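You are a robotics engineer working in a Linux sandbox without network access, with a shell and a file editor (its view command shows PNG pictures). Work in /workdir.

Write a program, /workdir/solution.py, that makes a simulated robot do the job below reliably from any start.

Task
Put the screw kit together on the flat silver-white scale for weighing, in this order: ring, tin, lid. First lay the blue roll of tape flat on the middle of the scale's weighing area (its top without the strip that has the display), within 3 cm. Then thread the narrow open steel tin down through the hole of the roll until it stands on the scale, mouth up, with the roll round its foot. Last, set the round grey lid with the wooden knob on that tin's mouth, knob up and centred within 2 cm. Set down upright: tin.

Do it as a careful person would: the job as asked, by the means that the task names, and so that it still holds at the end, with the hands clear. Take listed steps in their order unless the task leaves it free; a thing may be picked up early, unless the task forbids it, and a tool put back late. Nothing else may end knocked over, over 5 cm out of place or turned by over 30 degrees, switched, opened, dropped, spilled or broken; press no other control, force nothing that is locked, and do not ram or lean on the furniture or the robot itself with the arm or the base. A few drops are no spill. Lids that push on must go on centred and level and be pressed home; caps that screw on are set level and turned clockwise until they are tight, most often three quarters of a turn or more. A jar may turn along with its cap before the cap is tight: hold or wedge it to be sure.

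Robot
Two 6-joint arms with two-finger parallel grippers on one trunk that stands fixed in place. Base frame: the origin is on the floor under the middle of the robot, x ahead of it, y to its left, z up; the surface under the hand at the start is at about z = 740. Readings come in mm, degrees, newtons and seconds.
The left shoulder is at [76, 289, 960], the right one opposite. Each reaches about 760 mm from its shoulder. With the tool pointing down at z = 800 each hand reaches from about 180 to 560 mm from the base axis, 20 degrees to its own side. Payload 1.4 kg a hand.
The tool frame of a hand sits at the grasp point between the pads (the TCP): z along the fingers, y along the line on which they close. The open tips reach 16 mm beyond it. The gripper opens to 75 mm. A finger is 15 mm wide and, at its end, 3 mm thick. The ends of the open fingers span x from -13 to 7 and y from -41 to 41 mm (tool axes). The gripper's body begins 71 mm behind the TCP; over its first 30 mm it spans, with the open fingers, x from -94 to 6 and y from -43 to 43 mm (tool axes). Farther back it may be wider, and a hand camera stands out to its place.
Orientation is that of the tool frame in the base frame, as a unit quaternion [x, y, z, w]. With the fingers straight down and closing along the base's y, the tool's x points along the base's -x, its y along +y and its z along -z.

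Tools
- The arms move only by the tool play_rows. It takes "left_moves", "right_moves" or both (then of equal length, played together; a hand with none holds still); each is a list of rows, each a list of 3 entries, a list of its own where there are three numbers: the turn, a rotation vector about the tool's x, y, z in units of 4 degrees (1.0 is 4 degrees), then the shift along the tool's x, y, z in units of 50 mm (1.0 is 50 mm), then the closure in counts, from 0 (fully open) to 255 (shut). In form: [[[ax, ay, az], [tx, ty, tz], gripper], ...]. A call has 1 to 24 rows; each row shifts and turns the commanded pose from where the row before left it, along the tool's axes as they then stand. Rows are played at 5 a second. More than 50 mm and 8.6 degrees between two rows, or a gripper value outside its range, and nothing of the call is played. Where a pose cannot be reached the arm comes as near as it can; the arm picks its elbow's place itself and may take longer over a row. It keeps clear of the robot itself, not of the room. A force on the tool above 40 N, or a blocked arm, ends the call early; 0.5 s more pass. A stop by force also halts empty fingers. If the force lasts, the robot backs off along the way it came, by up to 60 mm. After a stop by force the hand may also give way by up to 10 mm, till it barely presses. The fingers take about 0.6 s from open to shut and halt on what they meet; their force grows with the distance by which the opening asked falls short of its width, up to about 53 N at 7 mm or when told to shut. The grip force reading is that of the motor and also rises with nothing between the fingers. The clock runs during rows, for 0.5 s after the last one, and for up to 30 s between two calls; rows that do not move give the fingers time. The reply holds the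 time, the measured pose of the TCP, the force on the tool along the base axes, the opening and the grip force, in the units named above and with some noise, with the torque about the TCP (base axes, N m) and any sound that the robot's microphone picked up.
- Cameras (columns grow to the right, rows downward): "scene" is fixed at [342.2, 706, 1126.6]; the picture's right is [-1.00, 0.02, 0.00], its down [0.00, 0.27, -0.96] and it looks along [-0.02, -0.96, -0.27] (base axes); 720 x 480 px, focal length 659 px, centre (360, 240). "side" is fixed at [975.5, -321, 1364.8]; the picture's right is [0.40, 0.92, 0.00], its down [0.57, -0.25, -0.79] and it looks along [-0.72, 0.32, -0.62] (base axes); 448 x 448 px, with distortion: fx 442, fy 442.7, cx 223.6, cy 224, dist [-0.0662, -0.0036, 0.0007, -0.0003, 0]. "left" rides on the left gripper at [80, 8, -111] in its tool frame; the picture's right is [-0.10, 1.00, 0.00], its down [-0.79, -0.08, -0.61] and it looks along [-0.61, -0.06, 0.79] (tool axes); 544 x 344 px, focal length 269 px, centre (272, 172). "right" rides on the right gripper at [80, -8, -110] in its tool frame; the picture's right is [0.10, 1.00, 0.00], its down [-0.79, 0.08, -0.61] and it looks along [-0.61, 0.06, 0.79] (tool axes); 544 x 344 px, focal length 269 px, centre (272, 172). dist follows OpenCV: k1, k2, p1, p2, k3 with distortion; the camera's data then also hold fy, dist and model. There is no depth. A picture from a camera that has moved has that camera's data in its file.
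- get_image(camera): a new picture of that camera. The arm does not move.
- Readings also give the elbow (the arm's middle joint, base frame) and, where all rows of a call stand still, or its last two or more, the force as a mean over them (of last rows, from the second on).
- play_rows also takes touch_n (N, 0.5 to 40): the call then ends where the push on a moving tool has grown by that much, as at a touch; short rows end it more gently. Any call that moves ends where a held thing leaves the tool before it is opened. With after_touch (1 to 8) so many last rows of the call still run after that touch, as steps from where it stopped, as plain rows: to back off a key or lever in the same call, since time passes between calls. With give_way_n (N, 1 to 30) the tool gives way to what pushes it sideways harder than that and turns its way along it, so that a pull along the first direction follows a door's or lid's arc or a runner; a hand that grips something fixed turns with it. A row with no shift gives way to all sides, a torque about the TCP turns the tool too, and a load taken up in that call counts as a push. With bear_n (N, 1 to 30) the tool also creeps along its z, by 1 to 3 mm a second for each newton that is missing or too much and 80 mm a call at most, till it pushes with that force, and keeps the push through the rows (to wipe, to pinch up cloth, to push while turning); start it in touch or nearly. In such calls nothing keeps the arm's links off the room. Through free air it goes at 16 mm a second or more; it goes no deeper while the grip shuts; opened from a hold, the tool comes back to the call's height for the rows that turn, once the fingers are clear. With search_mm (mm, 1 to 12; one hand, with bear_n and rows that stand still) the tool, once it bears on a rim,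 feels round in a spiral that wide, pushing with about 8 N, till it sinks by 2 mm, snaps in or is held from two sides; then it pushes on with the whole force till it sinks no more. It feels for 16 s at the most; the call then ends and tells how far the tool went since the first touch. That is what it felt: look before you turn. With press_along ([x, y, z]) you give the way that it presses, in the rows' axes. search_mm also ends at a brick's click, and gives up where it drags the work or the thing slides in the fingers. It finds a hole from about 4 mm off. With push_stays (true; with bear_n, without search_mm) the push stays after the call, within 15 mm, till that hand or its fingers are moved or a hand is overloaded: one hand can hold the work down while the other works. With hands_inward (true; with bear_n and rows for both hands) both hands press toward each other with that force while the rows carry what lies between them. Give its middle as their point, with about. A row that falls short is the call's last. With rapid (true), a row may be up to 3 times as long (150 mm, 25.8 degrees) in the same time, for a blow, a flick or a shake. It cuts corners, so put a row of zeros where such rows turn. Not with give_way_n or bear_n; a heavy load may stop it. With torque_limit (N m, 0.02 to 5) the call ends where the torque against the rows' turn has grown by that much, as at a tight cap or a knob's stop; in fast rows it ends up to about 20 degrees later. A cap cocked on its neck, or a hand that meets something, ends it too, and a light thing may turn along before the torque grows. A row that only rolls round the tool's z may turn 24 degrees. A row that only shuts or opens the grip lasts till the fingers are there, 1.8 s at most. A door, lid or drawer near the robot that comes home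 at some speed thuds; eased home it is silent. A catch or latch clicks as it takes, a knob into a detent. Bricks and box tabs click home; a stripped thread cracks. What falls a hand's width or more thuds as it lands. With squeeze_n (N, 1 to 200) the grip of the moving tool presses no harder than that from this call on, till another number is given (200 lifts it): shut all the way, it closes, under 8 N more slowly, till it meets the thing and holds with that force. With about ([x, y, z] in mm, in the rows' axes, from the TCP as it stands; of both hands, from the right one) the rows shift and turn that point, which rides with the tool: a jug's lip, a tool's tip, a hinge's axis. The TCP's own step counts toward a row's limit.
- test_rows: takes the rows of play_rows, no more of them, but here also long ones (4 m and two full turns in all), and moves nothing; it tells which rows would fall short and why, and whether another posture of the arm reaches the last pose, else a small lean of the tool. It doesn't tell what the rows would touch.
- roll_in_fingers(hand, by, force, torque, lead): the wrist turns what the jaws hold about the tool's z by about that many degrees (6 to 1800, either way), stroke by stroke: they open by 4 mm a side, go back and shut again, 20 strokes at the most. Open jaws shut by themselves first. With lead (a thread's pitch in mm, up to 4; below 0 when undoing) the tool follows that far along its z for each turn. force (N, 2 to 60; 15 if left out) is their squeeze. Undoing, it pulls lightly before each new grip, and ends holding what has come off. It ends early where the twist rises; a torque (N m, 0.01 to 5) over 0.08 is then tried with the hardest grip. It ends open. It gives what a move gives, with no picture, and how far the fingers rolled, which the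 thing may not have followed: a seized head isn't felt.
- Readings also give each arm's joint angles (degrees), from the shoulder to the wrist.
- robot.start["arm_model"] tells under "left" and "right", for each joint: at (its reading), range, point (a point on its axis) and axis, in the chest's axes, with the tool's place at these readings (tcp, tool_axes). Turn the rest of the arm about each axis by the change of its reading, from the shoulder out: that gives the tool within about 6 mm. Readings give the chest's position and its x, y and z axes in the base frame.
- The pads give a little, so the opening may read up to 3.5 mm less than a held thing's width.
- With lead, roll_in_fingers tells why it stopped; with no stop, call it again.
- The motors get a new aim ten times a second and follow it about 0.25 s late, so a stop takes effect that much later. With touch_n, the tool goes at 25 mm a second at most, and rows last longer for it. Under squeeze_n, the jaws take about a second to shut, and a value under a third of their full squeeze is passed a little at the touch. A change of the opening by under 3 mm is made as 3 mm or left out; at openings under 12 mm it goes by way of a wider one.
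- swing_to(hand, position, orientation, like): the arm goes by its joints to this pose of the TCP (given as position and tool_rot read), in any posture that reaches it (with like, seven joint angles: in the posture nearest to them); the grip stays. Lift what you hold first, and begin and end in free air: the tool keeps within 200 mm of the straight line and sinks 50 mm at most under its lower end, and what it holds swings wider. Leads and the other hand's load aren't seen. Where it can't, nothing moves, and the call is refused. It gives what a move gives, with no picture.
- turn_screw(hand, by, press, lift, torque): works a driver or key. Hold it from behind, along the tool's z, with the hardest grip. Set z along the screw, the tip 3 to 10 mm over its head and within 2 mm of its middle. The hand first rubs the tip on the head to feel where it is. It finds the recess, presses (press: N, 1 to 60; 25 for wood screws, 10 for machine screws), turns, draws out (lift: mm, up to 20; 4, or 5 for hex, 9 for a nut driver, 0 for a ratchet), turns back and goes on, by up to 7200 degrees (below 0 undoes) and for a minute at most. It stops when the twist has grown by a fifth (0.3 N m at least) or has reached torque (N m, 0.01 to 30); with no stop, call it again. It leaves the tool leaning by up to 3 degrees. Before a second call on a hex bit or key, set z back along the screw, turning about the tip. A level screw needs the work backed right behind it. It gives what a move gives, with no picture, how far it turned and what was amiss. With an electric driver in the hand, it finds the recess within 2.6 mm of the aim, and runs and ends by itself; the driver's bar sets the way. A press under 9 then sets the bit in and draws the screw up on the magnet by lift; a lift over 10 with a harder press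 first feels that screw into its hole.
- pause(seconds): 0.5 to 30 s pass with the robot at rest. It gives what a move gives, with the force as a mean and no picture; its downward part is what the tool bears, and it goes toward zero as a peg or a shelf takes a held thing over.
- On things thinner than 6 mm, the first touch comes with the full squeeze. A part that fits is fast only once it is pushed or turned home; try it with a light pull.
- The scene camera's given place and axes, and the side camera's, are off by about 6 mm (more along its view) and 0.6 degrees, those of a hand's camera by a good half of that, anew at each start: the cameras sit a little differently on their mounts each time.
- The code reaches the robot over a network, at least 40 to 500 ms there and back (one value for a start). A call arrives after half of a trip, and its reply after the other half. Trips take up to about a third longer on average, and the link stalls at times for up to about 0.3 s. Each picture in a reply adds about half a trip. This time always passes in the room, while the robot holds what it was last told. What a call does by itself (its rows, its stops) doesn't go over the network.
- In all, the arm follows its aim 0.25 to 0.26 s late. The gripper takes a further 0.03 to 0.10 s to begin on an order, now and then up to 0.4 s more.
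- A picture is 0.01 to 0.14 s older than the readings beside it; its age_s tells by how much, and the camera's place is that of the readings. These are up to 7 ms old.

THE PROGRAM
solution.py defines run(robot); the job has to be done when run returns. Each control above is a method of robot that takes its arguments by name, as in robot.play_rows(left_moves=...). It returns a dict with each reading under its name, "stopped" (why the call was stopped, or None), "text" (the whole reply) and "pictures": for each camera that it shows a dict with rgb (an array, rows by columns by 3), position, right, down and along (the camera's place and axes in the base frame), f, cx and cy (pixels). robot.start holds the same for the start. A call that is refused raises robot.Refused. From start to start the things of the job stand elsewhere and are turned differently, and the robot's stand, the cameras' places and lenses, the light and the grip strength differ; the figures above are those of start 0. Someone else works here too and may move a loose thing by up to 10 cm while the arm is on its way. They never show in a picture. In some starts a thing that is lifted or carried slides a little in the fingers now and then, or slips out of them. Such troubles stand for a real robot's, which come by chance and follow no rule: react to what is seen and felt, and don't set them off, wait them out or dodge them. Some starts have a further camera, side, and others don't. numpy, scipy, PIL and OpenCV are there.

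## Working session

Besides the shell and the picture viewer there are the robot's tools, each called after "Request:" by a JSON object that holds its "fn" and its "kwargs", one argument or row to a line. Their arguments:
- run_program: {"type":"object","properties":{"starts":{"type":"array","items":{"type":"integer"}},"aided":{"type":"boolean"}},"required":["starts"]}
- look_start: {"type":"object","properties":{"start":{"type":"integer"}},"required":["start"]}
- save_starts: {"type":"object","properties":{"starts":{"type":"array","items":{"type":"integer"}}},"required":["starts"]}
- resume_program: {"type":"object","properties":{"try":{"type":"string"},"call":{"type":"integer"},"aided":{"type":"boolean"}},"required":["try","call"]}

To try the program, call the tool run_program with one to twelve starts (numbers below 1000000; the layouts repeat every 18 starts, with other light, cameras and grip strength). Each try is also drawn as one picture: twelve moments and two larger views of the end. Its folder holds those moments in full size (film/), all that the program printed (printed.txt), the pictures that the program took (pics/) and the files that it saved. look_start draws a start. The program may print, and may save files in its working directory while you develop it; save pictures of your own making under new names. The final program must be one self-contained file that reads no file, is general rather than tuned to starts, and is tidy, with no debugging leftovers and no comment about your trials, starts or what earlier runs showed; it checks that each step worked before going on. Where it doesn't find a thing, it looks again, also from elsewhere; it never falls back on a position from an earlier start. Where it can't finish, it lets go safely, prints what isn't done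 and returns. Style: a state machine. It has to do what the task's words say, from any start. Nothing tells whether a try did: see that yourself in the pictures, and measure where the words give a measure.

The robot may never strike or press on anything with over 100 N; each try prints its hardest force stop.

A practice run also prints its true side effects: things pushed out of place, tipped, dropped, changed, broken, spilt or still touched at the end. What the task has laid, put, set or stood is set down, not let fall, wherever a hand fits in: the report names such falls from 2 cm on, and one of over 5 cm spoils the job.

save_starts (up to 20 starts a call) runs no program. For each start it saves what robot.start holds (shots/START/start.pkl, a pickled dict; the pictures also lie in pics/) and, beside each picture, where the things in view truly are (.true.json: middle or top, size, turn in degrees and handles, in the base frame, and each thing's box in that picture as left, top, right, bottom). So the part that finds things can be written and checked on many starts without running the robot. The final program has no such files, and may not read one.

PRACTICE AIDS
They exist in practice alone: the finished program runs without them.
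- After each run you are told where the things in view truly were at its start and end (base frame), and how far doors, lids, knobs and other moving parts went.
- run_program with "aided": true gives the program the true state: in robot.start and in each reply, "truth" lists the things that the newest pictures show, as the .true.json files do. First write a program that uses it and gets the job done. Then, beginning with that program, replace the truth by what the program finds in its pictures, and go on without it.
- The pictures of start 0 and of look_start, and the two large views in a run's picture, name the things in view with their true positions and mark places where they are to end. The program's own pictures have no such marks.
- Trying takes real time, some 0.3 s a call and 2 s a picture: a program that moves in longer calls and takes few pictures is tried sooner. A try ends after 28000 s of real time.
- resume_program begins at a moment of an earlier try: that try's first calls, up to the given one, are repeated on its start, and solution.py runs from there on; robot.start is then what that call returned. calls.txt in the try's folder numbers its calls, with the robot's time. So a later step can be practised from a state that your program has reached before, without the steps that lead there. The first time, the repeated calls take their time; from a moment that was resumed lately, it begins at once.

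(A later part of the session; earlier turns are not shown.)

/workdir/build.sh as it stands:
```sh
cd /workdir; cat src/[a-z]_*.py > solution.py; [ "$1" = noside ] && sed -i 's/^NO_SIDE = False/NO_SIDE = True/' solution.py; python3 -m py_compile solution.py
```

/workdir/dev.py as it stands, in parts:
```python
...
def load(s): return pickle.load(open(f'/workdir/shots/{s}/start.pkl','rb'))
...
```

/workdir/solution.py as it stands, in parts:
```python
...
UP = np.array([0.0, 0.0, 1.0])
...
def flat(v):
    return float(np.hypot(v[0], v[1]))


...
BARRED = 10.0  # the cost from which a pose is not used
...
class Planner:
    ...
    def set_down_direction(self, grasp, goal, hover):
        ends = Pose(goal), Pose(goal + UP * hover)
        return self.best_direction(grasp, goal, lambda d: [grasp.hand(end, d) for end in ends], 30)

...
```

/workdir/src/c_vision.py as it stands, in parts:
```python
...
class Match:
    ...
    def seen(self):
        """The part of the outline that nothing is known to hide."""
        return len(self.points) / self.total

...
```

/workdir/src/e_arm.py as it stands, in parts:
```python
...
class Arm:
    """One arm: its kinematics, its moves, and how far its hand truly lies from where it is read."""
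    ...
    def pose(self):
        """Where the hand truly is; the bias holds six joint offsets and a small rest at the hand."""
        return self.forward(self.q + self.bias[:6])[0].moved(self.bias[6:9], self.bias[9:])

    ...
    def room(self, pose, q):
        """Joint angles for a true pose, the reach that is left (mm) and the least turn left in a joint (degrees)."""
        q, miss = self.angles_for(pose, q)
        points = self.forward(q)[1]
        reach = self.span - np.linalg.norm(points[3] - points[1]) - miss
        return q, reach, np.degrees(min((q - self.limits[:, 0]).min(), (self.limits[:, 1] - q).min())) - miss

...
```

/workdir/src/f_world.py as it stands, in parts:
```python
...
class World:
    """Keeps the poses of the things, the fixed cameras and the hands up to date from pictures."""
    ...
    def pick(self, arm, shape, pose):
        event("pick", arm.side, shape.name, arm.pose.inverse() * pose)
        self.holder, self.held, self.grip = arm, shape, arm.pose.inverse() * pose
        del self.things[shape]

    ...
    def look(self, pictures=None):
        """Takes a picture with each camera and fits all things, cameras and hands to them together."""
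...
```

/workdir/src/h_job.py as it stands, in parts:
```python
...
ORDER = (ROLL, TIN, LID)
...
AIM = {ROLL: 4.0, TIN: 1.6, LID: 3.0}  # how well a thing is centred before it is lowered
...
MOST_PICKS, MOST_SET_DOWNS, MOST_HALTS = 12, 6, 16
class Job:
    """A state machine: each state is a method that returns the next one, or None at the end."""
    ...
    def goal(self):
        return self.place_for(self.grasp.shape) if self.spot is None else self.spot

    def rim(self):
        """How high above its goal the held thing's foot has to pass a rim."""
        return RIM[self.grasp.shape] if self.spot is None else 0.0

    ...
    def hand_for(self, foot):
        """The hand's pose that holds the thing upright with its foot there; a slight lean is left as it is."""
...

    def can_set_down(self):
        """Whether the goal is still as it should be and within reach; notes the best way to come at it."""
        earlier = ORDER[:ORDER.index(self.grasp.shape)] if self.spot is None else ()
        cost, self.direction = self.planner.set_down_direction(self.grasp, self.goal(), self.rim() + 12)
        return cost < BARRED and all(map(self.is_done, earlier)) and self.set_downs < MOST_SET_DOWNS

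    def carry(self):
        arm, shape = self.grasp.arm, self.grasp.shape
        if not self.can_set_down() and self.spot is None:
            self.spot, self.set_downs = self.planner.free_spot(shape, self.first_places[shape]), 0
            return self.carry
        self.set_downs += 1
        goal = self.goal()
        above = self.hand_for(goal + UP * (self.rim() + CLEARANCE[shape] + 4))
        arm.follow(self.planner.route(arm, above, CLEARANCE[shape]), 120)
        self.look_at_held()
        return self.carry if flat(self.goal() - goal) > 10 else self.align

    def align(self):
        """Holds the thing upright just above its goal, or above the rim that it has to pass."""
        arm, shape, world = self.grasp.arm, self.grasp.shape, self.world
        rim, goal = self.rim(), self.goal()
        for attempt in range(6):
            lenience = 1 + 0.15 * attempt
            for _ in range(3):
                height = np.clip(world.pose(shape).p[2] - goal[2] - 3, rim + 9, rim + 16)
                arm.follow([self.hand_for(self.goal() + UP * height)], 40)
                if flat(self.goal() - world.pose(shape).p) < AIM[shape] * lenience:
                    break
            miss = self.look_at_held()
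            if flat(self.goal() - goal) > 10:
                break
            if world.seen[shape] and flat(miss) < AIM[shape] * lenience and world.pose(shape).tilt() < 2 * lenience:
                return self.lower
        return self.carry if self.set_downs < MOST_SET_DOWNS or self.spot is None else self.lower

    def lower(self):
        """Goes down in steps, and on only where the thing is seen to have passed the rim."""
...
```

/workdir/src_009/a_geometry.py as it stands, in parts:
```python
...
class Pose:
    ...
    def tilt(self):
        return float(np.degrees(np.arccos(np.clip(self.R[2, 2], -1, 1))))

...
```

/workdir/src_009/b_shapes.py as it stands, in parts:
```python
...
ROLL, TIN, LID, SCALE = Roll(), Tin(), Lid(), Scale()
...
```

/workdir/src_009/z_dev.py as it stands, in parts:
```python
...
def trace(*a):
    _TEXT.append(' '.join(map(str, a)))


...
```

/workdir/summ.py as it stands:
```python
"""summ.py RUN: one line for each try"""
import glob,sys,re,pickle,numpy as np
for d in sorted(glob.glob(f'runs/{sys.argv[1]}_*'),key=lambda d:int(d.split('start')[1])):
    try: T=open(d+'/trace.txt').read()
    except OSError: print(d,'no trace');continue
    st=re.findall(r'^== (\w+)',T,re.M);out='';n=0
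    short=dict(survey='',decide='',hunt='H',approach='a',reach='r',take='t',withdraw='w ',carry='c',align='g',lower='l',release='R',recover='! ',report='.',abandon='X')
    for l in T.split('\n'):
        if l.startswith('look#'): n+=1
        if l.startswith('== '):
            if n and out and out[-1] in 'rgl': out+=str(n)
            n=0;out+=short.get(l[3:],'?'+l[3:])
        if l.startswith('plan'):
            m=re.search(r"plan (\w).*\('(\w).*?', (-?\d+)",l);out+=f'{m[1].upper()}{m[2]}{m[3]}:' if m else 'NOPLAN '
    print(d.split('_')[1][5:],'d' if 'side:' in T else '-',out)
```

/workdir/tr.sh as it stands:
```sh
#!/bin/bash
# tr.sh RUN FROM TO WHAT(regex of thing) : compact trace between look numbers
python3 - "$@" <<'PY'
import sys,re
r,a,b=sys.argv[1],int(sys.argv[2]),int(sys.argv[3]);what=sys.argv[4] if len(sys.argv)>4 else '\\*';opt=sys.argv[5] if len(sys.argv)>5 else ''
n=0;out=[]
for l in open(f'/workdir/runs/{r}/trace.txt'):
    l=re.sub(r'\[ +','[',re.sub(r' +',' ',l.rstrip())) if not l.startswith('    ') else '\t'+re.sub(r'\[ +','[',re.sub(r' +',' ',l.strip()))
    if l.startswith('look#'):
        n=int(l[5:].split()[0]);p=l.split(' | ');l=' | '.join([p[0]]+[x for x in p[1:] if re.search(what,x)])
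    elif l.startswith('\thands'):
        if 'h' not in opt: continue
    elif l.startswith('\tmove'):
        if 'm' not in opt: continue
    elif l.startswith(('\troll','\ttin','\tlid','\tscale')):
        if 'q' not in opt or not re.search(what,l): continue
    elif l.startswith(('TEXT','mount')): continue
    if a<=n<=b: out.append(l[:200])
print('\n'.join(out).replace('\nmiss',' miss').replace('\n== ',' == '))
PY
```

Request:
{"fn": "run_program", "kwargs": {
  "starts": [1001,2017,3033,4049,5065,6081,7097,8113,9129,10145,11161,12177],
  "aided": false
}}

```text
start 1001: the program ran to its end; ended at 229 s after 187 calls; force stops 0; side effects: none; picture: runs/011_start1001/film.png
truly, at the start (base frame, mm): masking tape middle [398.0, 0.0, 752.0], turned -36.0 degrees; bench scale pan top [648.0, 20.0, 758.0], turned -90.0 degrees; screw tin middle [398.0, 304.0, 785.0], turned -110.0 degrees; lid middle [380.0, -150.0, 762.0], turned -90.0 degrees; bench scale tare button middle [544.0, -35.0, 759.0], slid to -0.0 (shut 0.0, open 2.0); bench scale middle [630.0, 20.0, 749.0], turned -90.0 degrees; short beech rail middle [718.0, 239.0, 749.0], turned -2.0 degrees; short beech rail middle [709.0, 321.0, 749.0], turned 0.0 degrees
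truly, at the end (base frame, mm): masking tape middle [650.0, 19.0, 770.0], turned -33.0 degrees; bench scale pan top [648.0, 20.0, 758.0], turned -90.0 degrees; screw tin middle [651.0, 18.0, 803.0], turned -105.0 degrees; lid middle [651.0, 20.0, 855.0], turned -61.0 degrees; short beech rail middle [709.0, 321.0, 749.0], turned 0.0 degrees; bench scale tare button middle [544.0, -35.0, 759.0], slid to -0.0 (shut 0.0, open 2.0); short beech rail middle [720.0, 403.0, 749.0], turned -1.0 degrees; short beech rail middle [718.0, 239.0, 749.0], turned -2.0 degrees; blue crate middle [765.0, -360.0, 825.0], turned 0.0 degrees; short beech rail middle [727.0, 485.0, 749.0], turned 1.0 degrees; bench scale middle [630.0, 20.0, 749.0], turned -90.0 degrees
truly, parts that move: bench scale tare button slides from 0 (shut) to 2 (open) mm: -0 at the start, -0 to -0 on the way, -0 at the end
Done: roll, tin and lid are on the scale.

start 2017: the program ran to its end; ended at 191 s after 186 calls; force stops 0; side effects: none; picture: runs/011_start2017/film.png
truly, at the start (base frame, mm): masking tape middle [366.0, 121.0, 752.0], turned -179.0 degrees; bench scale pan top [598.0, 70.0, 758.0], turned -90.0 degrees; screw tin middle [439.0, 315.0, 785.0], turned -136.0 degrees; lid middle [330.0, -100.0, 762.0], turned -90.0 degrees; bench scale tare button middle [494.0, 15.0, 759.0], slid to -0.0 (shut 0.0, open 2.0); bench scale middle [580.0, 70.0, 749.0], turned -90.0 degrees; short beech rail middle [668.0, 289.0, 749.0], turned -2.0 degrees; short beech rail middle [659.0, 371.0, 749.0], turned 0.0 degrees
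truly, at the end (base frame, mm): masking tape middle [599.0, 68.0, 770.0], turned -161.0 degrees; screw tin middle [599.0, 67.0, 803.0], turned -157.0 degrees; lid middle [601.0, 67.0, 855.0], turned -58.0 degrees; short beech rail middle [659.0, 371.0, 749.0], turned 0.0 degrees; bench scale tare button middle [494.0, 15.0, 759.0], slid to -0.0 (shut 0.0, open 2.0); short beech rail middle [670.0, 453.0, 749.0], turned -1.0 degrees; blue crate middle [715.0, -310.0, 825.0], turned 0.0 degrees; short beech rail middle [668.0, 289.0, 749.0], turned -2.0 degrees; short beech rail middle [677.0, 535.0, 749.0], turned 1.0 degrees; bench scale middle [580.0, 70.0, 749.0], turned -90.0 degrees; lane A step key middle [690.0, -555.0, 835.0], slid to -0.0 (shut 0.0, open 5.0)
truly, parts that move: bench scale tare button slides from 0 (shut) to 2 (open) mm: -0 at the start, -0 to -0 on the way, -0 at the end; lane A step key slides from 0 (shut) to 5 (open) mm: -0 at the start, -0 to -0 on the way, -0 at the end
Done: roll, tin and lid are on the scale.

start 3033: the program ran to its end; ended at 453 s after 516 calls; force stops 0; side effects: none; picture: runs/011_start3033/film.png
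truly, at the start (base frame, mm): masking tape middle [408.0, 37.0, 752.0], turned 69.0 degrees; bench scale pan top [698.0, 20.0, 758.0], turned -90.0 degrees; screw tin middle [419.0, 209.0, 785.0], turned -58.0 degrees; lid middle [430.0, -150.0, 762.0], turned -90.0 degrees; bench scale tare button middle [594.0, -35.0, 759.0], slid to -0.0 (shut 0.0, open 2.0)
truly, at the end (base frame, mm): masking tape middle [687.0, 25.0, 770.0], turned 62.0 degrees; bench scale pan top [698.0, 20.0, 758.0], turned -90.0 degrees; screw tin middle [689.0, 24.0, 803.0], turned -38.0 degrees; lid middle [690.0, 24.0, 855.0], turned -63.0 degrees; bench scale tare button middle [594.0, -35.0, 759.0], slid to -0.0 (shut 0.0, open 2.0); short beech rail middle [759.0, 321.0, 749.0], turned 0.0 degrees; short beech rail middle [770.0, 403.0, 749.0], turned -1.0 degrees; blue crate middle [815.0, -360.0, 825.0], turned 0.0 degrees; short beech rail middle [768.0, 239.0, 749.0], turned -2.0 degrees; short beech rail middle [777.0, 485.0, 749.0], turned 1.0 degrees
truly, parts that move: bench scale tare button slides from 0 (shut) to 2 (open) mm: -0 at the start, -0 to -0 on the way, -0 at the end
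Done: roll, tin and lid are on the scale.

start 4049: the program ran to its end; ended at 167 s after 175 calls; force stops 0; side effects: none; picture: runs/011_start4049/film.png
truly, at the start (base frame, mm): masking tape middle [331.0, 0.0, 752.0], turned 125.0 degrees; bench scale pan top [598.0, -30.0, 758.0], turned -90.0 degrees; screw tin middle [407.0, 205.0, 785.0], turned 35.0 degrees; lid middle [330.0, -200.0, 762.0], turned -90.0 degrees; bench scale tare button middle [494.0, -85.0, 759.0], slid to -0.0 (shut 0.0, open 2.0); bench scale middle [580.0, -30.0, 749.0], turned -90.0 degrees; short beech rail middle [659.0, 271.0, 749.0], turned 0.0 degrees; short beech rail middle [668.0, 189.0, 749.0], turned -2.0 degrees; short beech rail middle [670.0, 353.0, 749.0], turned -1.0 degrees
truly, at the end (base frame, mm): masking tape middle [598.0, -31.0, 770.0], turned 98.0 degrees; bench scale pan top [598.0, -30.0, 758.0], turned -90.0 degrees; screw tin middle [598.0, -29.0, 803.0], turned -3.0 degrees; lid middle [599.0, -27.0, 855.0], turned -58.0 degrees; short beech rail middle [659.0, 271.0, 749.0], turned 0.0 degrees; short beech rail middle [670.0, 353.0, 749.0], turned -1.0 degrees; bench scale tare button middle [494.0, -85.0, 759.0], slid to -0.0 (shut 0.0, open 2.0); short beech rail middle [668.0, 189.0, 749.0], turned -2.0 degrees; blue crate middle [715.0, -410.0, 825.0], turned 0.0 degrees; short beech rail middle [677.0, 435.0, 749.0], turned 1.0 degrees; bench scale middle [580.0, -30.0, 749.0], turned -90.0 degrees
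truly, parts that move: bench scale tare button slides from 0 (shut) to 2 (open) mm: -0 at the start, -0 to -0 on the way, -0 at the end
Done: roll, tin and lid are on the scale.

start 5065: the program ran to its end; ended at 230 s after 179 calls; force stops 0; side effects: none; picture: runs/011_start5065/film.png
truly, at the start (base frame, mm): masking tape middle [341.0, 3.0, 752.0], turned 17.0 degrees; bench scale pan top [648.0, -30.0, 758.0], turned -90.0 degrees; screw tin middle [520.0, 159.0, 785.0], turned -2.0 degrees; lid middle [380.0, -200.0, 762.0], turned -90.0 degrees; bench scale tare button middle [544.0, -85.0, 759.0], slid to -0.0 (shut 0.0, open 2.0); bench scale middle [630.0, -30.0, 749.0], turned -90.0 degrees; short beech rail middle [709.0, 271.0, 749.0], turned 0.0 degrees; short beech rail middle [718.0, 189.0, 749.0], turned -2.0 degrees
truly, at the end (base frame, mm): masking tape middle [649.0, -30.0, 770.0], turned -13.0 degrees; bench scale pan top [648.0, -30.0, 758.0], turned -90.0 degrees; screw tin middle [648.0, -29.0, 803.0], turned -27.0 degrees; lid middle [649.0, -27.0, 855.0], turned -61.0 degrees; short beech rail middle [709.0, 271.0, 749.0], turned 0.0 degrees; short beech rail middle [720.0, 353.0, 749.0], turned -1.0 degrees; bench scale tare button middle [544.0, -85.0, 759.0], slid to -0.0 (shut 0.0, open 2.0); short beech rail middle [718.0, 189.0, 749.0], turned -2.0 degrees; blue crate middle [765.0, -410.0, 825.0], turned 0.0 degrees; short beech rail middle [727.0, 435.0, 749.0], turned 1.0 degrees; bench scale middle [630.0, -30.0, 749.0], turned -90.0 degrees; lane A step key middle [740.0, -655.0, 835.0], slid to -0.0 (shut 0.0, open 5.0)
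truly, parts that move: bench scale tare button slides from 0 (shut) to 2 (open) mm: -0 at the start, -0 to -0 on the way, -0 at the end; lane A step key slides from 0 (shut) to 5 (open) mm: -0 at the start, -0 to -0 on the way, -0 at the end
Done: roll, tin and lid are on the scale.

start 6081: the program ran to its end; ended at 197 s after 214 calls; force stops 0; side effects: none; picture: runs/011_start6081/film.png
truly, at the start (base frame, mm): masking tape middle [342.0, 107.0, 752.0], turned 177.0 degrees; bench scale pan top [598.0, 20.0, 758.0], turned -90.0 degrees; screw tin middle [475.0, 180.0, 785.0], turned 8.0 degrees; lid middle [330.0, -150.0, 762.0], turned -90.0 degrees; bench scale tare button middle [494.0, -35.0, 759.0], slid to -0.0 (shut 0.0, open 2.0); bench scale middle [580.0, 20.0, 749.0], turned -90.0 degrees
truly, at the end (base frame, mm): masking tape middle [598.0, 18.0, 770.0], turned 155.0 degrees; bench scale pan top [598.0, 20.0, 758.0], turned -90.0 degrees; screw tin middle [598.0, 17.0, 803.0], turned 24.0 degrees; lid middle [601.0, 18.0, 855.0], turned -58.0 degrees; short beech rail middle [659.0, 321.0, 749.0], turned 0.0 degrees; short beech rail middle [670.0, 403.0, 749.0], turned -1.0 degrees; bench scale tare button middle [494.0, -35.0, 759.0], slid to -0.0 (shut 0.0, open 2.0); short beech rail middle [668.0, 239.0, 749.0], turned -2.0 degrees; blue crate middle [715.0, -360.0, 825.0], turned 0.0 degrees; short beech rail middle [677.0, 485.0, 749.0], turned 1.0 degrees; bench scale middle [580.0, 20.0, 749.0], turned -90.0 degrees
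truly, parts that move: bench scale tare button slides from 0 (shut) to 2 (open) mm: -0 at the start, -0 to -0 on the way, -0 at the end
While in 'carry', the left arm stopped in row 6 (left hand): the held thing left the tool; the commanded pose is now the measured one.
Done: roll, tin and lid are on the scale.

start 7097: the program ran to its end; ended at 180 s after 174 calls; force stops 0; side effects: none; picture: runs/011_start7097/film.png
truly, at the start (base frame, mm): masking tape middle [368.0, -7.0, 752.0], turned -161.0 degrees; bench scale pan top [598.0, 20.0, 758.0], turned -90.0 degrees; screw tin middle [307.0, 203.0, 785.0], turned -107.0 degrees; lid middle [330.0, -150.0, 762.0], turned -90.0 degrees; bench scale tare button middle [494.0, -35.0, 759.0], slid to -0.0 (shut 0.0, open 2.0); bench scale middle [580.0, 20.0, 749.0], turned -90.0 degrees; short beech rail middle [668.0, 239.0, 749.0], turned -2.0 degrees; short beech rail middle [659.0, 321.0, 749.0], turned 0.0 degrees; short beech rail middle [670.0, 403.0, 749.0], turned -1.0 degrees
truly, at the end (base frame, mm): masking tape middle [601.0, 21.0, 770.0], turned -150.0 degrees; screw tin middle [602.0, 22.0, 803.0], turned -140.0 degrees; lid middle [604.0, 22.0, 855.0], turned -58.0 degrees; short beech rail middle [659.0, 321.0, 749.0], turned 0.0 degrees; bench scale tare button middle [494.0, -35.0, 759.0], slid to -0.0 (shut 0.0, open 2.0); short beech rail middle [670.0, 403.0, 749.0], turned -1.0 degrees; blue crate middle [715.0, -360.0, 825.0], turned 0.0 degrees; short beech rail middle [668.0, 239.0, 749.0], turned -2.0 degrees; short beech rail middle [677.0, 485.0, 749.0], turned 1.0 degrees; bench scale middle [580.0, 20.0, 749.0], turned -90.0 degrees
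truly, parts that move: bench scale tare button slides from 0 (shut) to 2 (open) mm: -0 at the start, -0 to -0 on the way, -0 at the end
Done: roll, tin and lid are on the scale.

start 8113: the program ran to its end; ended at 208 s after 163 calls; force stops 0; side effects: none; picture: runs/011_start8113/film.png
truly, at the start (base frame, mm): masking tape middle [340.0, 61.0, 752.0], turned 35.0 degrees; bench scale pan top [648.0, 70.0, 758.0], turned -90.0 degrees; screw tin middle [420.0, 345.0, 785.0], turned -97.0 degrees; lid middle [380.0, -100.0, 762.0], turned -90.0 degrees; bench scale tare button middle [544.0, 15.0, 759.0], slid to -0.0 (shut 0.0, open 2.0); bench scale middle [630.0, 70.0, 749.0], turned -90.0 degrees; short beech rail middle [718.0, 289.0, 749.0], turned -2.0 degrees; short beech rail middle [709.0, 371.0, 749.0], turned 0.0 degrees
truly, at the end (base frame, mm): masking tape middle [650.0, 69.0, 770.0], turned 61.0 degrees; screw tin middle [651.0, 68.0, 803.0], turned -106.0 degrees; lid middle [652.0, 69.0, 855.0], turned -60.0 degrees; short beech rail middle [709.0, 371.0, 749.0], turned 0.0 degrees; short beech rail middle [720.0, 453.0, 749.0], turned -1.0 degrees; bench scale tare button middle [544.0, 15.0, 759.0], slid to -0.0 (shut 0.0, open 2.0); short beech rail middle [718.0, 289.0, 749.0], turned -2.0 degrees; blue crate middle [765.0, -310.0, 825.0], turned 0.0 degrees; short beech rail middle [727.0, 535.0, 749.0], turned 1.0 degrees; bench scale middle [630.0, 70.0, 749.0], turned -90.0 degrees
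truly, parts that move: bench scale tare button slides from 0 (shut) to 2 (open) mm: -0 at the start, -0 to -0 on the way, -0 at the end
Done: roll, tin and lid are on the scale.

start 9129: the program ran to its end; ended at 201 s after 168 calls; force stops 0; side effects: none; picture: runs/011_start9129/film.png
truly, at the start (base frame, mm): masking tape middle [427.0, -60.0, 752.0], turned -32.0 degrees; bench scale pan top [648.0, -30.0, 758.0], turned -90.0 degrees; screw tin middle [471.0, 120.0, 785.0], turned 69.0 degrees; lid middle [380.0, -200.0, 762.0], turned -90.0 degrees; bench scale tare button middle [544.0, -85.0, 759.0], slid to -0.0 (shut 0.0, open 2.0); bench scale middle [630.0, -30.0, 749.0], turned -90.0 degrees
truly, at the end (base frame, mm): masking tape middle [650.0, -29.0, 770.0], turned -28.0 degrees; screw tin middle [650.0, -30.0, 803.0], turned 49.0 degrees; lid middle [653.0, -30.0, 855.0], turned -61.0 degrees; short beech rail middle [709.0, 271.0, 749.0], turned 0.0 degrees; short beech rail middle [720.0, 353.0, 749.0], turned -1.0 degrees; bench scale tare button middle [544.0, -85.0, 759.0], slid to -0.0 (shut 0.0, open 2.0); blue crate middle [765.0, -410.0, 825.0], turned 0.0 degrees; short beech rail middle [718.0, 189.0, 749.0], turned -2.0 degrees; short beech rail middle [727.0, 435.0, 749.0], turned 1.0 degrees; lane A step key middle [740.0, -655.0, 835.0], slid to -0.0 (shut 0.0, open 5.0); bench scale middle [630.0, -30.0, 749.0], turned -90.0 degrees
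truly, parts that move: bench scale tare button slides from 0 (shut) to 2 (open) mm: -0 at the start, -0 to -0 on the way, -0 at the end; lane A step key slides from 0 (shut) to 5 (open) mm: -0 at the start, -0 to -0 on the way, -0 at the end
Done: roll, tin and lid are on the scale.

start 10145: the program ran to its end; ended at 248 s after 235 calls; force stops 0; side effects: none; picture: runs/011_start10145/film.png
truly, at the start (base frame, mm): masking tape middle [398.0, 0.0, 752.0], turned -36.0 degrees; bench scale pan top [648.0, 20.0, 758.0], turned -90.0 degrees; screw tin middle [398.0, 304.0, 785.0], turned -110.0 degrees; lid middle [380.0, -150.0, 762.0], turned -90.0 degrees; bench scale tare button middle [544.0, -35.0, 759.0], slid to -0.0 (shut 0.0, open 2.0); bench scale middle [630.0, 20.0, 749.0], turned -90.0 degrees; short beech rail middle [718.0, 239.0, 749.0], turned -2.0 degrees; short beech rail middle [709.0, 321.0, 749.0], turned 0.0 degrees
truly, at the end (base frame, mm): masking tape middle [649.0, 20.0, 770.0], turned -46.0 degrees; bench scale pan top [648.0, 20.0, 758.0], turned -90.0 degrees; screw tin middle [652.0, 20.0, 803.0], turned -117.0 degrees; lid middle [653.0, 21.0, 855.0], turned -60.0 degrees; short beech rail middle [709.0, 321.0, 749.0], turned 0.0 degrees; short beech rail middle [720.0, 403.0, 749.0], turned -1.0 degrees; bench scale tare button middle [544.0, -35.0, 759.0], slid to -0.0 (shut 0.0, open 2.0); short beech rail middle [718.0, 239.0, 749.0], turned -2.0 degrees; blue crate middle [765.0, -360.0, 825.0], turned 0.0 degrees; short beech rail middle [727.0, 485.0, 749.0], turned 1.0 degrees; bench scale middle [630.0, 20.0, 749.0], turned -90.0 degrees
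truly, parts that move: bench scale tare button slides from 0 (shut) to 2 (open) mm: -0 at the start, -0 to -0 on the way, -0 at the end; lane A step key slides from 0 (shut) to 5 (open) mm: -0 at the start, -0 to -0 on the way, -0 at the end
While in 'carry', the left arm stopped in row 12 (left hand): the held thing left the tool; the commanded pose is now the measured one.
Done: roll, tin and lid are on the scale.

start 11161: the program ran to its end; ended at 181 s after 172 calls; force stops 0; side effects: none; picture: runs/011_start11161/film.png
truly, at the start (base frame, mm): masking tape middle [366.0, 121.0, 752.0], turned -179.0 degrees; bench scale pan top [598.0, 70.0, 758.0], turned -90.0 degrees; screw tin middle [439.0, 315.0, 785.0], turned -136.0 degrees; lid middle [330.0, -100.0, 762.0], turned -90.0 degrees; bench scale tare button middle [494.0, 15.0, 759.0], slid to -0.0 (shut 0.0, open 2.0); bench scale middle [580.0, 70.0, 749.0], turned -90.0 degrees; short beech rail middle [668.0, 289.0, 749.0], turned -2.0 degrees; short beech rail middle [659.0, 371.0, 749.0], turned 0.0 degrees
truly, at the end (base frame, mm): masking tape middle [599.0, 69.0, 770.0], turned -167.0 degrees; bench scale pan top [598.0, 70.0, 758.0], turned -90.0 degrees; screw tin middle [601.0, 69.0, 803.0], turned -162.0 degrees; lid middle [604.0, 69.0, 855.0], turned -57.0 degrees; short beech rail middle [659.0, 371.0, 749.0], turned 0.0 degrees; bench scale tare button middle [494.0, 15.0, 759.0], slid to -0.0 (shut 0.0, open 2.0); short beech rail middle [670.0, 453.0, 749.0], turned -1.0 degrees; blue crate middle [715.0, -310.0, 825.0], turned 0.0 degrees; short beech rail middle [668.0, 289.0, 749.0], turned -2.0 degrees; short beech rail middle [677.0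, 535.0, 749.0], turned 1.0 degrees; bench scale middle [580.0, 70.0, 749.0], turned -90.0 degrees
truly, parts that move: bench scale tare button slides from 0 (shut) to 2 (open) mm: -0 at the start, -0 to -0 on the way, -0 at the end
Done: roll, tin and lid are on the scale.

start 12177: the program ran to its end; ended at 206 s after 198 calls; force stops 0; side effects: none; picture: runs/011_start12177/film.png
truly, at the start (base frame, mm): masking tape middle [408.0, 37.0, 752.0], turned 69.0 degrees; bench scale pan top [698.0, 20.0, 758.0], turned -90.0 degrees; screw tin middle [419.0, 209.0, 785.0], turned -58.0 degrees; lid middle [430.0, -150.0, 762.0], turned -90.0 degrees; bench scale tare button middle [594.0, -35.0, 759.0], slid to -0.0 (shut 0.0, open 2.0); bench scale middle [680.0, 20.0, 749.0], turned -90.0 degrees
truly, at the end (base frame, mm): masking tape middle [688.0, 25.0, 770.0], turned 53.0 degrees; bench scale pan top [698.0, 20.0, 758.0], turned -90.0 degrees; screw tin middle [689.0, 24.0, 803.0], turned -101.0 degrees; lid middle [687.0, 28.0, 855.0], turned -63.0 degrees; bench scale tare button middle [594.0, -35.0, 759.0], slid to -0.0 (shut 0.0, open 2.0); short beech rail middle [759.0, 321.0, 749.0], turned 0.0 degrees; short beech rail middle [770.0, 403.0, 749.0], turned -1.0 degrees; blue crate middle [815.0, -360.0, 825.0], turned 0.0 degrees; short beech rail middle [768.0, 239.0, 749.0], turned -2.0 degrees; short beech rail middle [777.0, 485.0, 749.0], turned 1.0 degrees
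truly, parts that move: bench scale tare button slides from 0 (shut) to 2 (open) mm: -0 at the start, -0 to -0 on the way, -0 at the end
Done: roll, tin and lid are on the scale.
```

View /workdir/runs/011_start3033/film.png

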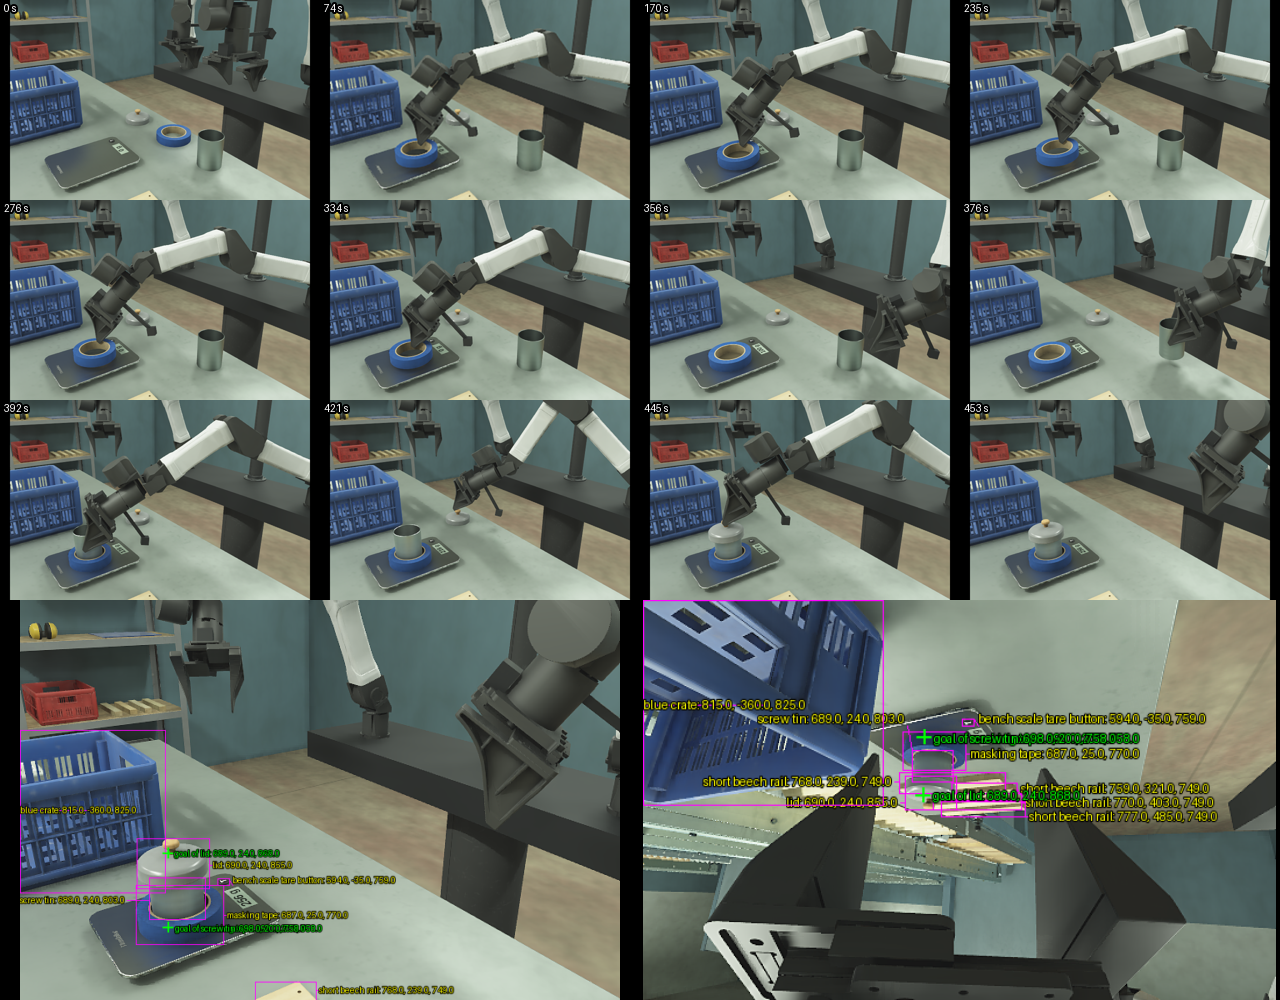

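```bash
cd /workdir && head -c 900 runs/011_start3033/calls.txt; echo; grep -vc get_image runs/011_start3033/calls.txt; bash build.sh
```

```text
1 16.0 s play_rows
2 19.8 s play_rows
3 19.8 s get_image
4 19.9 s get_image
5 20.0 s get_image
6 20.1 s get_image
7 35.1 s play_rows
8 35.1 s get_image
9 35.2 s get_image
10 35.3 s get_image
11 35.4 s get_image
12 38.4 s play_rows
13 38.4 s get_image
14 38.5 s get_image
15 38.6 s get_image
16 38.7 s get_image
17 41.2 s play_rows
18 42.0 s play_rows
19 42.1 s get_image
20 42.1 s get_image
21 42.2 s get_image
22 42.3 s get_image
23 44.7 s play_rows
24 45.5 s play_rows
25 45.5 s get_image
26 45.6 s get_image
27 45.7 s get_image
28 45.8 s get_image
29 49.5 s play_rows
30 50.9 s play_rows
31 51.0 s get_image
32 51.0 s get_image
33 51.1 s get_image
34 51.2 s get_image
35 56.4 s play_rows
36 56.5 s get_image
37 56.5 s get_image
38 56.6 s get_image
39 56.7 s get_image
40 60.3 s play_rows
41 61.5 s play_rows
42 62.8 s play_rows
43 62.8 s get_image
44 62.9 s get_image
45 63.0 s get_image
46 63.1 s
180
```

Request:
{"fn": "run_program", "kwargs": {
  "starts": [3033],
  "aided": true
}}

```text
start 3033: the program ran to its end; ended at 249 s after 208 calls; force stops 0; side effects: none; picture: runs/012_start3033/film.png
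truly, at the start (base frame, mm): masking tape middle [408.0, 37.0, 752.0], turned 69.0 degrees; bench scale pan top [698.0, 20.0, 758.0], turned -90.0 degrees; screw tin middle [419.0, 209.0, 785.0], turned -58.0 degrees; lid middle [430.0, -150.0, 762.0], turned -90.0 degrees; bench scale tare button middle [594.0, -35.0, 759.0], slid to -0.0 (shut 0.0, open 2.0)
truly, at the end (base frame, mm): masking tape middle [687.0, 24.0, 770.0], turned 55.0 degrees; bench scale pan top [698.0, 20.0, 758.0], turned -90.0 degrees; screw tin middle [687.0, 25.0, 803.0], turned -43.0 degrees; lid middle [689.0, 26.0, 855.0], turned -64.0 degrees; short beech rail middle [759.0, 321.0, 749.0], turned 0.0 degrees; bench scale tare button middle [594.0, -35.0, 759.0], slid to -0.0 (shut 0.0, open 2.0); short beech rail middle [770.0, 403.0, 749.0], turned -1.0 degrees; short beech rail middle [768.0, 239.0, 749.0], turned -2.0 degrees; blue crate middle [815.0, -360.0, 825.0], turned 0.0 degrees; short beech rail middle [777.0, 485.0, 749.0], turned 1.0 degrees
truly, parts that move: bench scale tare button slides from 0 (shut) to 2 (open) mm: -0 at the start, -0 to -0 on the way, -0 at the end
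While in 'carry', the left arm stopped in row 8 (left hand): the held thing left the tool; the commanded pose is now the measured one.
Done: roll, tin and lid are on the scale.
```

```bash
cd /workdir && python3 summ.py 012; ./tr.sh 012_start3033 1 18 'roll' m | cut -c1-170
```

```text
3033 d Rl49:ar2tc! Rl49:ar2tcg1l1Rw Tl61:ar2tcg2l2Rw Ll58:ar2tcg1l2Rw .
look#1 t=0 | roll [412 36 752] 0 srld d[4 -1 0] T0
	move [138 127 14] err [-1. 1.2 -2.1] sag [0. 0. 0. 0. 0. 0.]
	move [199 -252 14] err [-1.7 -0.9 -2.1] sag [0. 0. 0. 0. 0. 0.] == decide
look#2 t=23 | roll [412 37 752] 0 sdlr d[4 0 0] T0
plan roll of tape [688.6 24.3 758. ] ('left', 49, -1, -37, np.float64(1.13)) == approach
	move [-105 -329 -75] err [-0.4 -2.7 1. ] sag [0.1 0.3 -0.6 0.3 -0.2 -0.3]
look#3 t=45 | roll [411 37 752] 0 sdr d[3 0 0] T0
	move [0 -2 -94] err [0.9 1.1 -0.4] sag [-0.4 0.1 -0.1 -0.2 -0.4 -0. ]
look#4 t=49 | roll [412 36 752] 0 sdlr d[4 -1 0] T0 == reach
	move [20 -16 -23] err [1.7 1.6 0.1] sag [-0.4 0.1 0.1 -0.5 -0.7 -0. ]
	move [-2 -2 0] err [0.7 -0.9 0.9] sag [0.3 0.1 -0.2 0.1 0.4 -0. ]
look#5 t=53 | roll [412 37 752] 0 sdlr d[4 0 0] T0 miss [-1.5 -1.2 -1. ]
	move [-2 0 -23] err [-1.5 1.2 -1.7] sag [-0.1 0.2 0. -0.1 -0.4 -0.3]
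	move [2 -1 2] err [1.1 -0.5 0.8] sag [0. 0.1 -0.2 -0. 0.1 -0.1]
look#6 t=57 | roll [412 37 752] 0 sdr d[4 0 0] T0 miss [-1. 1.2 -1.3] == take
width 18.0
	move [0 0 20] err [-4.8 4.1 -8.5] sag [-0. 0.1 0.2 0.2 -0.2 -0.1]
look#7 t=62 | roll* [412 35 764] 1 sdr d[4 0 -1] T1 miss [276.9 -11.5 6.4] 1.3 == carry
STOPPED stopped in row 8 (left hand): the held thing left the tool; the commanded pose is now the measured one == recover
	move [0 0 50] err [-0.6 0.8 -2.8] sag [-0. -0. -0. 0. -0. -0.]
	move [-9 334 118] err [-0.1 0.7 -0.3] sag [0.1 -0.3 -0.1 -0. 0.2 0.1] == decide
	searched roll of tape scene:0.48 side:0.49 left:0.47 right:0.46
look#8 t=75 | roll [476 41 752] 0 sdlr d[3 -1 0] T0
plan roll of tape [688.3 23.8 758. ] ('left', 49, -1, -32, np.float64(1.1)) == approach
	move [-42 -330 -76] err [0.2 -1.9 2.1] sag [0.1 -0.3 -0. -0.1 0.2 0.3]
look#9 t=98 | roll [476 41 752] 0 sdr d[3 -1 0] T0
	move [0 -1 -96] err [-0. 2.2 1. ] sag [-0.3 -0.2 0.5 -0.6 -0.3 0. ]
look#10 t=102 | roll [476 41 752] 0 sdlr d[3 -1 0] T0 == reach
	move [22 -15 -25] err [-0.3 0.1 -2.5] sag [-0.2 0.3 0.2 -1. -0.6 0. ]
	move [0 0 2] err [-1.1 0.1 -2. ] sag [-0.1 -0.1 0.2 -0.5 -0.3 0.1]
look#11 t=106 | roll [476 41 752] 0 sdlr d[3 -1 0] T0 miss [0.9 0.4 2.2]
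	move [1 0 -20] err [-0.2 0.3 2. ] sag [-0.3 -0.3 0.1 -0.4 -0.3 0.1]
	move [0 0 -2] err [1.1 -0.6 0.7] sag [-0.2 0.1 -0.4 0.1 -0.1 0.1]
look#12 t=110 | roll [476 41 752] 0 sdr d[3 -1 0] T0 miss [-2.5 1.4 -2.5] == take
width 18.2
	move [0 0 20] err [-4.1 2.4 -8.8] sag [-0.1 0.1 -0.2 0.4 -0. 0.2]
look#13 t=115 | roll* [477 41 763] 1 sdr d[3 0 0] T1 miss [211.6 -17. 7.7] 1.3 == carry
	move [204 -10 30] err [-1.2 3.5 -0.6] sag [-0.3 -0.7 -0. -0.6 -0.3 0.1]
look#14 t=120 | roll* [684 23 792] 1 sdr d[2 -1 0] T1 miss [4. 0.3 -21.9] 1.0 == align
	move [4 0 -6] err [0.3 -0.5 -1.2] sag [-0.1 0.2 -1.6 -0.3 -0.2 -0.2]
look#15 t=123 | roll* [689 23 786] 1 sdr d[3 -1 0] T1 miss [-0.3 0.6 -15.5] 1.0 == lower
	move [0 1 -16] err [1. -0.1 0.8] sag [-0.1 -0.1 -1.2 -0.4 -0.2 -0.3]
look#16 t=127 | roll* [689 23 771] 1 sdr d[2 -1 0] T0 miss [-1.1 0.7 -0.5] 0.7 == release == withdraw
	move [0 0 50] err [4.6 -1.1 8.7] sag [-0. -0.4 -0.7 -0.3 -0.1 0.1]
	move [-191 358 135] err [-0.7 -1. -0.2] sag [0. -0.1 -0. 0.1 -0.2 0.1] == decide
look#17 t=136 | roll [690 23 770] 0 sdlr d[3 -1 0] T0
plan tin [689.6 23.1 758. ] ('left', 61, 0, -44, np.float64(0.32)) == approach
	move [-88 -96 -76] err [2.3 1.2 1.2] sag [-0.1 0.2 -0.4 0.2 -0.2 -0.1]
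look#18 t=146 | roll [690 23 770] 0 sdlr d[3 -1 0] T0
	move [-3 -3 -91] err [-2.5 -0.9 -1.2] sag [-0.1 0.3 -0. -0.1 -0.3 0.1]
```

```bash
cd /workdir && cat > t25.py <<'E'
from dev import *
import dev
run='runs/011_start3033'
L=pickle.load(open('runs/012_start3033/log.pkl','rb'))
def pic(f):
    j=json.load(open(f[:-4]+'.json'));j=j['camera'] if isinstance(j.get('camera'),dict) else j
    return dict(j,rgb=cv2.imread(f)[:,:,::-1])
files={c:sorted(glob.glob(f'{run}/pics/*_{c}.png'),key=lambda f:int(f.split('/')[-1].split('_')[0])) for c in('scene','side','left','right')}
class R: pass
R.start=dict(L[0][3]);R.start['pictures']={c:pic(f[0]) for c,f in files.items()}
arms={s:Arm(R,s) for s in('left','right')};w=World(R,arms);a=arms['left']
calls=[l.split() for l in open(run+'/calls.txt')]
prev=0
for n in range(int(sys.argv[1])):
    if n==2:a.width=52
    if n==6:a.width=18;w.pick(a,ROLL,w.pose(ROLL))
    w.look({c:pic(f[n]) for c,f in files.items()})
    k=int(files['scene'][n].split('/')[-1].split('_')[0])
    if n>=6:
        p=w.pose(ROLL);print(n+1,'call',k,'moves',k-prev-4,'roll',p.p,'tilt',round(p.tilt(),1),''.join(x[:2] for x in w.seen[ROLL]),'read',a.reading.p,'pitch',round(180-a.pose.tilt(),1),'q',np.degrees(a.q),'reach',round(a.room(a.pose,a.q)[1]))
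    prev=k
E
python3 t25.py 24
```

```text
7 call 34 moves 3 roll [407.8  36.6 753.1] tilt 1.6 scsileri read [376.8  -1.3 777.7] pitch 47.4 q [ 45.1  31.  130.7 -29.1  94.9   2.7] reach 246
8 call 40 moves 2 roll [690.   15.2 773.1] tilt 10.0 scsiri read [653.4  -9.  802.6] pitch 49.1 q [ 24.6  73.2  40.3  18.9  74.2 -15.7] reach 14
9 call 48 moves 4 roll [680.4  28.7 769.2] tilt 2.3 scsileri read [643.   -0.6 798.7] pitch 41.0 q [ 25.4  81.9  19.1  38.9  78.1 -18.3] reach 1
10 call 56 moves 4 roll [676.4  29.5 780. ] tilt 1.8 scsileri read [640.3  -0.7 809.3] pitch 40.8 q [ 25.5  79.   22.7  38.3  78.1 -18. ] reach 2
11 call 64 moves 4 roll [673.4  30.2 767.5] tilt 0.8 scsileri read [637.5  -0.  796.7] pitch 39.9 q [ 25.6  80.2  22.6  38.3  78.3 -17.9] reach 2
12 call 72 moves 4 roll [665.9  33.  760.7] tilt 0.7 scsileri read [632.2   2.8 791.9] pitch 38.8 q [ 25.5  78.3  27.1  36.8  78.1 -17.7] reach 3
13 call 80 moves 4 roll [672.3  30.3 759.3] tilt 1.3 scsileri read [636.2   0.4 791. ] pitch 39.3 q [ 25.7  80.8  22.5  38.3  78.4 -18.1] reach 1
14 call 88 moves 4 roll [671.7  28.3 758.8] tilt 0.4 scsileri read [636.8   1.1 790.4] pitch 39.9 q [ 25.4  79.6  25.1  36.5  77.7 -17.8] reach 3
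15 call 93 moves 1 roll [670.7  31.7 770.2] tilt 0.1 scsileri read [636.4   4.6 802.2] pitch 39.7 q [ 25.1  78.3  25.   38.1  77.6 -17.8] reach 2
16 call 101 moves 4 roll [669.6  34.  764.5] tilt 0.3 scsileri read [634.9   6.  797.5] pitch 39.9 q [ 25.   76.1  30.5  34.6  77.3 -18.1] reach 6
17 call 109 moves 4 roll [678.7  28.8 774.1] tilt 2.3 scsileri read [642.4  -0.8 806. ] pitch 41.8 q [ 25.4  77.7  26.4  35.   77.7 -17.6] reach 3
18 call 117 moves 4 roll [673.   29.9 758.8] tilt 0.9 scsileri read [637.    0.1 790.7] pitch 40.6 q [ 25.5  77.4  29.9  33.   77.7 -17.6] reach 5
19 call 124 moves 3 roll [668.7  30.9 759.3] tilt 0.6 scsileri read [634.3   3.1 791.3] pitch 39.1 q [ 25.3  79.4  25.1  37.6  77.5 -18. ] reach 2
20 call 131 moves 3 roll [668.   33.6 758.2] tilt 0.2 scsileri read [634.    5.9 791.2] pitch 39.4 q [ 25.   76.9  30.3  34.5  77.3 -17.9] reach 5
21 call 138 moves 3 roll [669.4  34.9 758.2] tilt 0.3 scsileri read [635.2   6.1 791.3] pitch 39.6 q [ 25.1  76.7  30.7  33.9  77.9 -17.3] reach 6
22 call 143 moves 1 roll [666.8  34.6 763.6] tilt 0.5 scsileri read [631.7   3.8 796.5] pitch 38.9 q [ 25.4  77.7  27.1  37.5  77.8 -17.2] reach 3
23 call 150 moves 3 roll [664.5  31.8 758.6] tilt 0.4 scsileri read [628.6   1.6 790.4] pitch 39.0 q [ 25.6  76.3  31.4  34.5  77.4 -18.4] reach 6
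24 call 157 moves 3 roll [674.8  27.9 759.3] tilt 1.3 scsileri read [638.9  -1.2 791.3] pitch 40.7 q [ 25.4  79.6  25.3  35.5  77.3 -18.1] reach 3
```

```bash
cd /workdir && python3 - <<'E'
def sub(p,old,new):
    s=open(p).read();assert s.count(old)==1,(p,old);open(p,'w').write(s.replace(old,new))
p='src/h_job.py'
sub(p,'''    def can_set_down(self):
        """Whether the goal is still as it should be and within reach; notes the best way to come at it."""
        earlier = ORDER[:ORDER.index(self.grasp.shape)] if self.spot is None else ()
        cost, self.direction = self.planner.set_down_direction(self.grasp, self.goal(), self.rim() + 12)
        return cost < BARRED and all(map(self.is_done, earlier)) and self.set_downs < MOST_SET_DOWNS

    def carry(self):
        arm, shape = self.grasp.arm, self.grasp.shape
        if not self.can_set_down() and self.spot is None:
''','''    def is_in_reach(self):
        """Whether the arm can hold the thing upright at its goal, as it now sits in the fingers."""
        arm = self.grasp.arm
        rooms = [arm.room(self.hand_for(self.goal() + UP * height), arm.q) for height in (0, self.rim() + 12)]
        trace("reach", *(f"{reach:.0f}/{joints:.0f}" for _, reach, joints in rooms))
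        return all(reach > 3 and joints > 0.5 for _, reach, joints in rooms)

    def can_set_down(self):
        """Whether the goal is still as it should be and within reach; notes the best way to come at it."""
        earlier = ORDER[:ORDER.index(self.grasp.shape)] if self.spot is None else ()
        cost, self.direction = self.planner.set_down_direction(self.grasp, self.goal(), self.rim() + 12)
        return (cost < BARRED and self.is_in_reach() and all(map(self.is_done, earlier))
                and self.set_downs < MOST_SET_DOWNS)

    def needs_new_way(self, old_goal):
        return self.spot is None and (flat(self.goal() - old_goal) > 10 or not self.is_in_reach())

    def carry(self):
        """Takes the thing above its goal; where that will not do, to the table, to be gripped anew."""
        arm, shape = self.grasp.arm, self.grasp.shape
        if not self.can_set_down() and self.spot is None:
''')
sub(p,'''        return self.carry if flat(self.goal() - goal) > 10 else self.align
''','''        return self.carry if self.needs_new_way(goal) else self.align
''')
sub(p,'''            if flat(self.goal() - goal) > 10:
                break
            if world.seen[shape] and flat(miss) < AIM[shape] * lenience and world.pose(shape).tilt() < 2 * lenience:
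                return self.lower
''','''            if flat(self.goal() - goal) > 10:
                break
            if world.seen[shape] and flat(miss) < AIM[shape] * lenience and world.pose(shape).tilt() < 2 * lenience:
                return self.lower
            if self.needs_new_way(goal):
                break
''')
s=open('src/z_dev.py').read()
s+='''

FORCE_REGRIP = False
_in_reach = Job.is_in_reach


def _forced(self):
    return _in_reach(self) and not (FORCE_REGRIP and self.picks[self.grasp.shape] == 1 and self.set_downs >= 1)


Job.is_in_reach = _forced
'''
open('src/z_dev.py','w').write(s)
E
sed -n '/def align/,/def lower/p' src/h_job.py; bash build.sh; sed -i 's/^FORCE_REGRIP = False/FORCE_REGRIP = True/' solution.py
```

```text
    def align(self):
        """Holds the thing upright just above its goal, or above the rim that it has to pass."""
        arm, shape, world = self.grasp.arm, self.grasp.shape, self.world
        rim, goal = self.rim(), self.goal()
        for attempt in range(6):
            lenience = 1 + 0.15 * attempt
            for _ in range(3):
                height = np.clip(world.pose(shape).p[2] - goal[2] - 3, rim + 9, rim + 16)
                arm.follow([self.hand_for(self.goal() + UP * height)], 40)
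                if flat(self.goal() - world.pose(shape).p) < AIM[shape] * lenience:
                    break
            miss = self.look_at_held()
            if flat(self.goal() - goal) > 10:
                break
            if world.seen[shape] and flat(miss) < AIM[shape] * lenience and world.pose(shape).tilt() < 2 * lenience:
                return self.lower
            if self.needs_new_way(goal):
                break
        return self.carry if self.set_downs < MOST_SET_DOWNS or self.spot is None else self.lower

    def lower(self):
```

```bash
cd /workdir && python3 - <<'E'
def sub(p,old,new):
    s=open(p).read();assert s.count(old)==1,(p,old);open(p,'w').write(s.replace(old,new))
p='src/h_job.py'
sub(p,'''            if flat(self.goal() - goal) > 10:
                break
            if world.seen''','''            if self.needs_new_way(goal):
                break
            if world.seen''')
sub(p,'''                return self.lower
            if self.needs_new_way(goal):
                break
''','''                return self.lower
''')
E
bash build.sh; sed -i 's/^FORCE_REGRIP = False/FORCE_REGRIP = True/' solution.py; grep -n "^FORCE" solution.py
```

```text
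1683:FORCE_REGRIP = True
```

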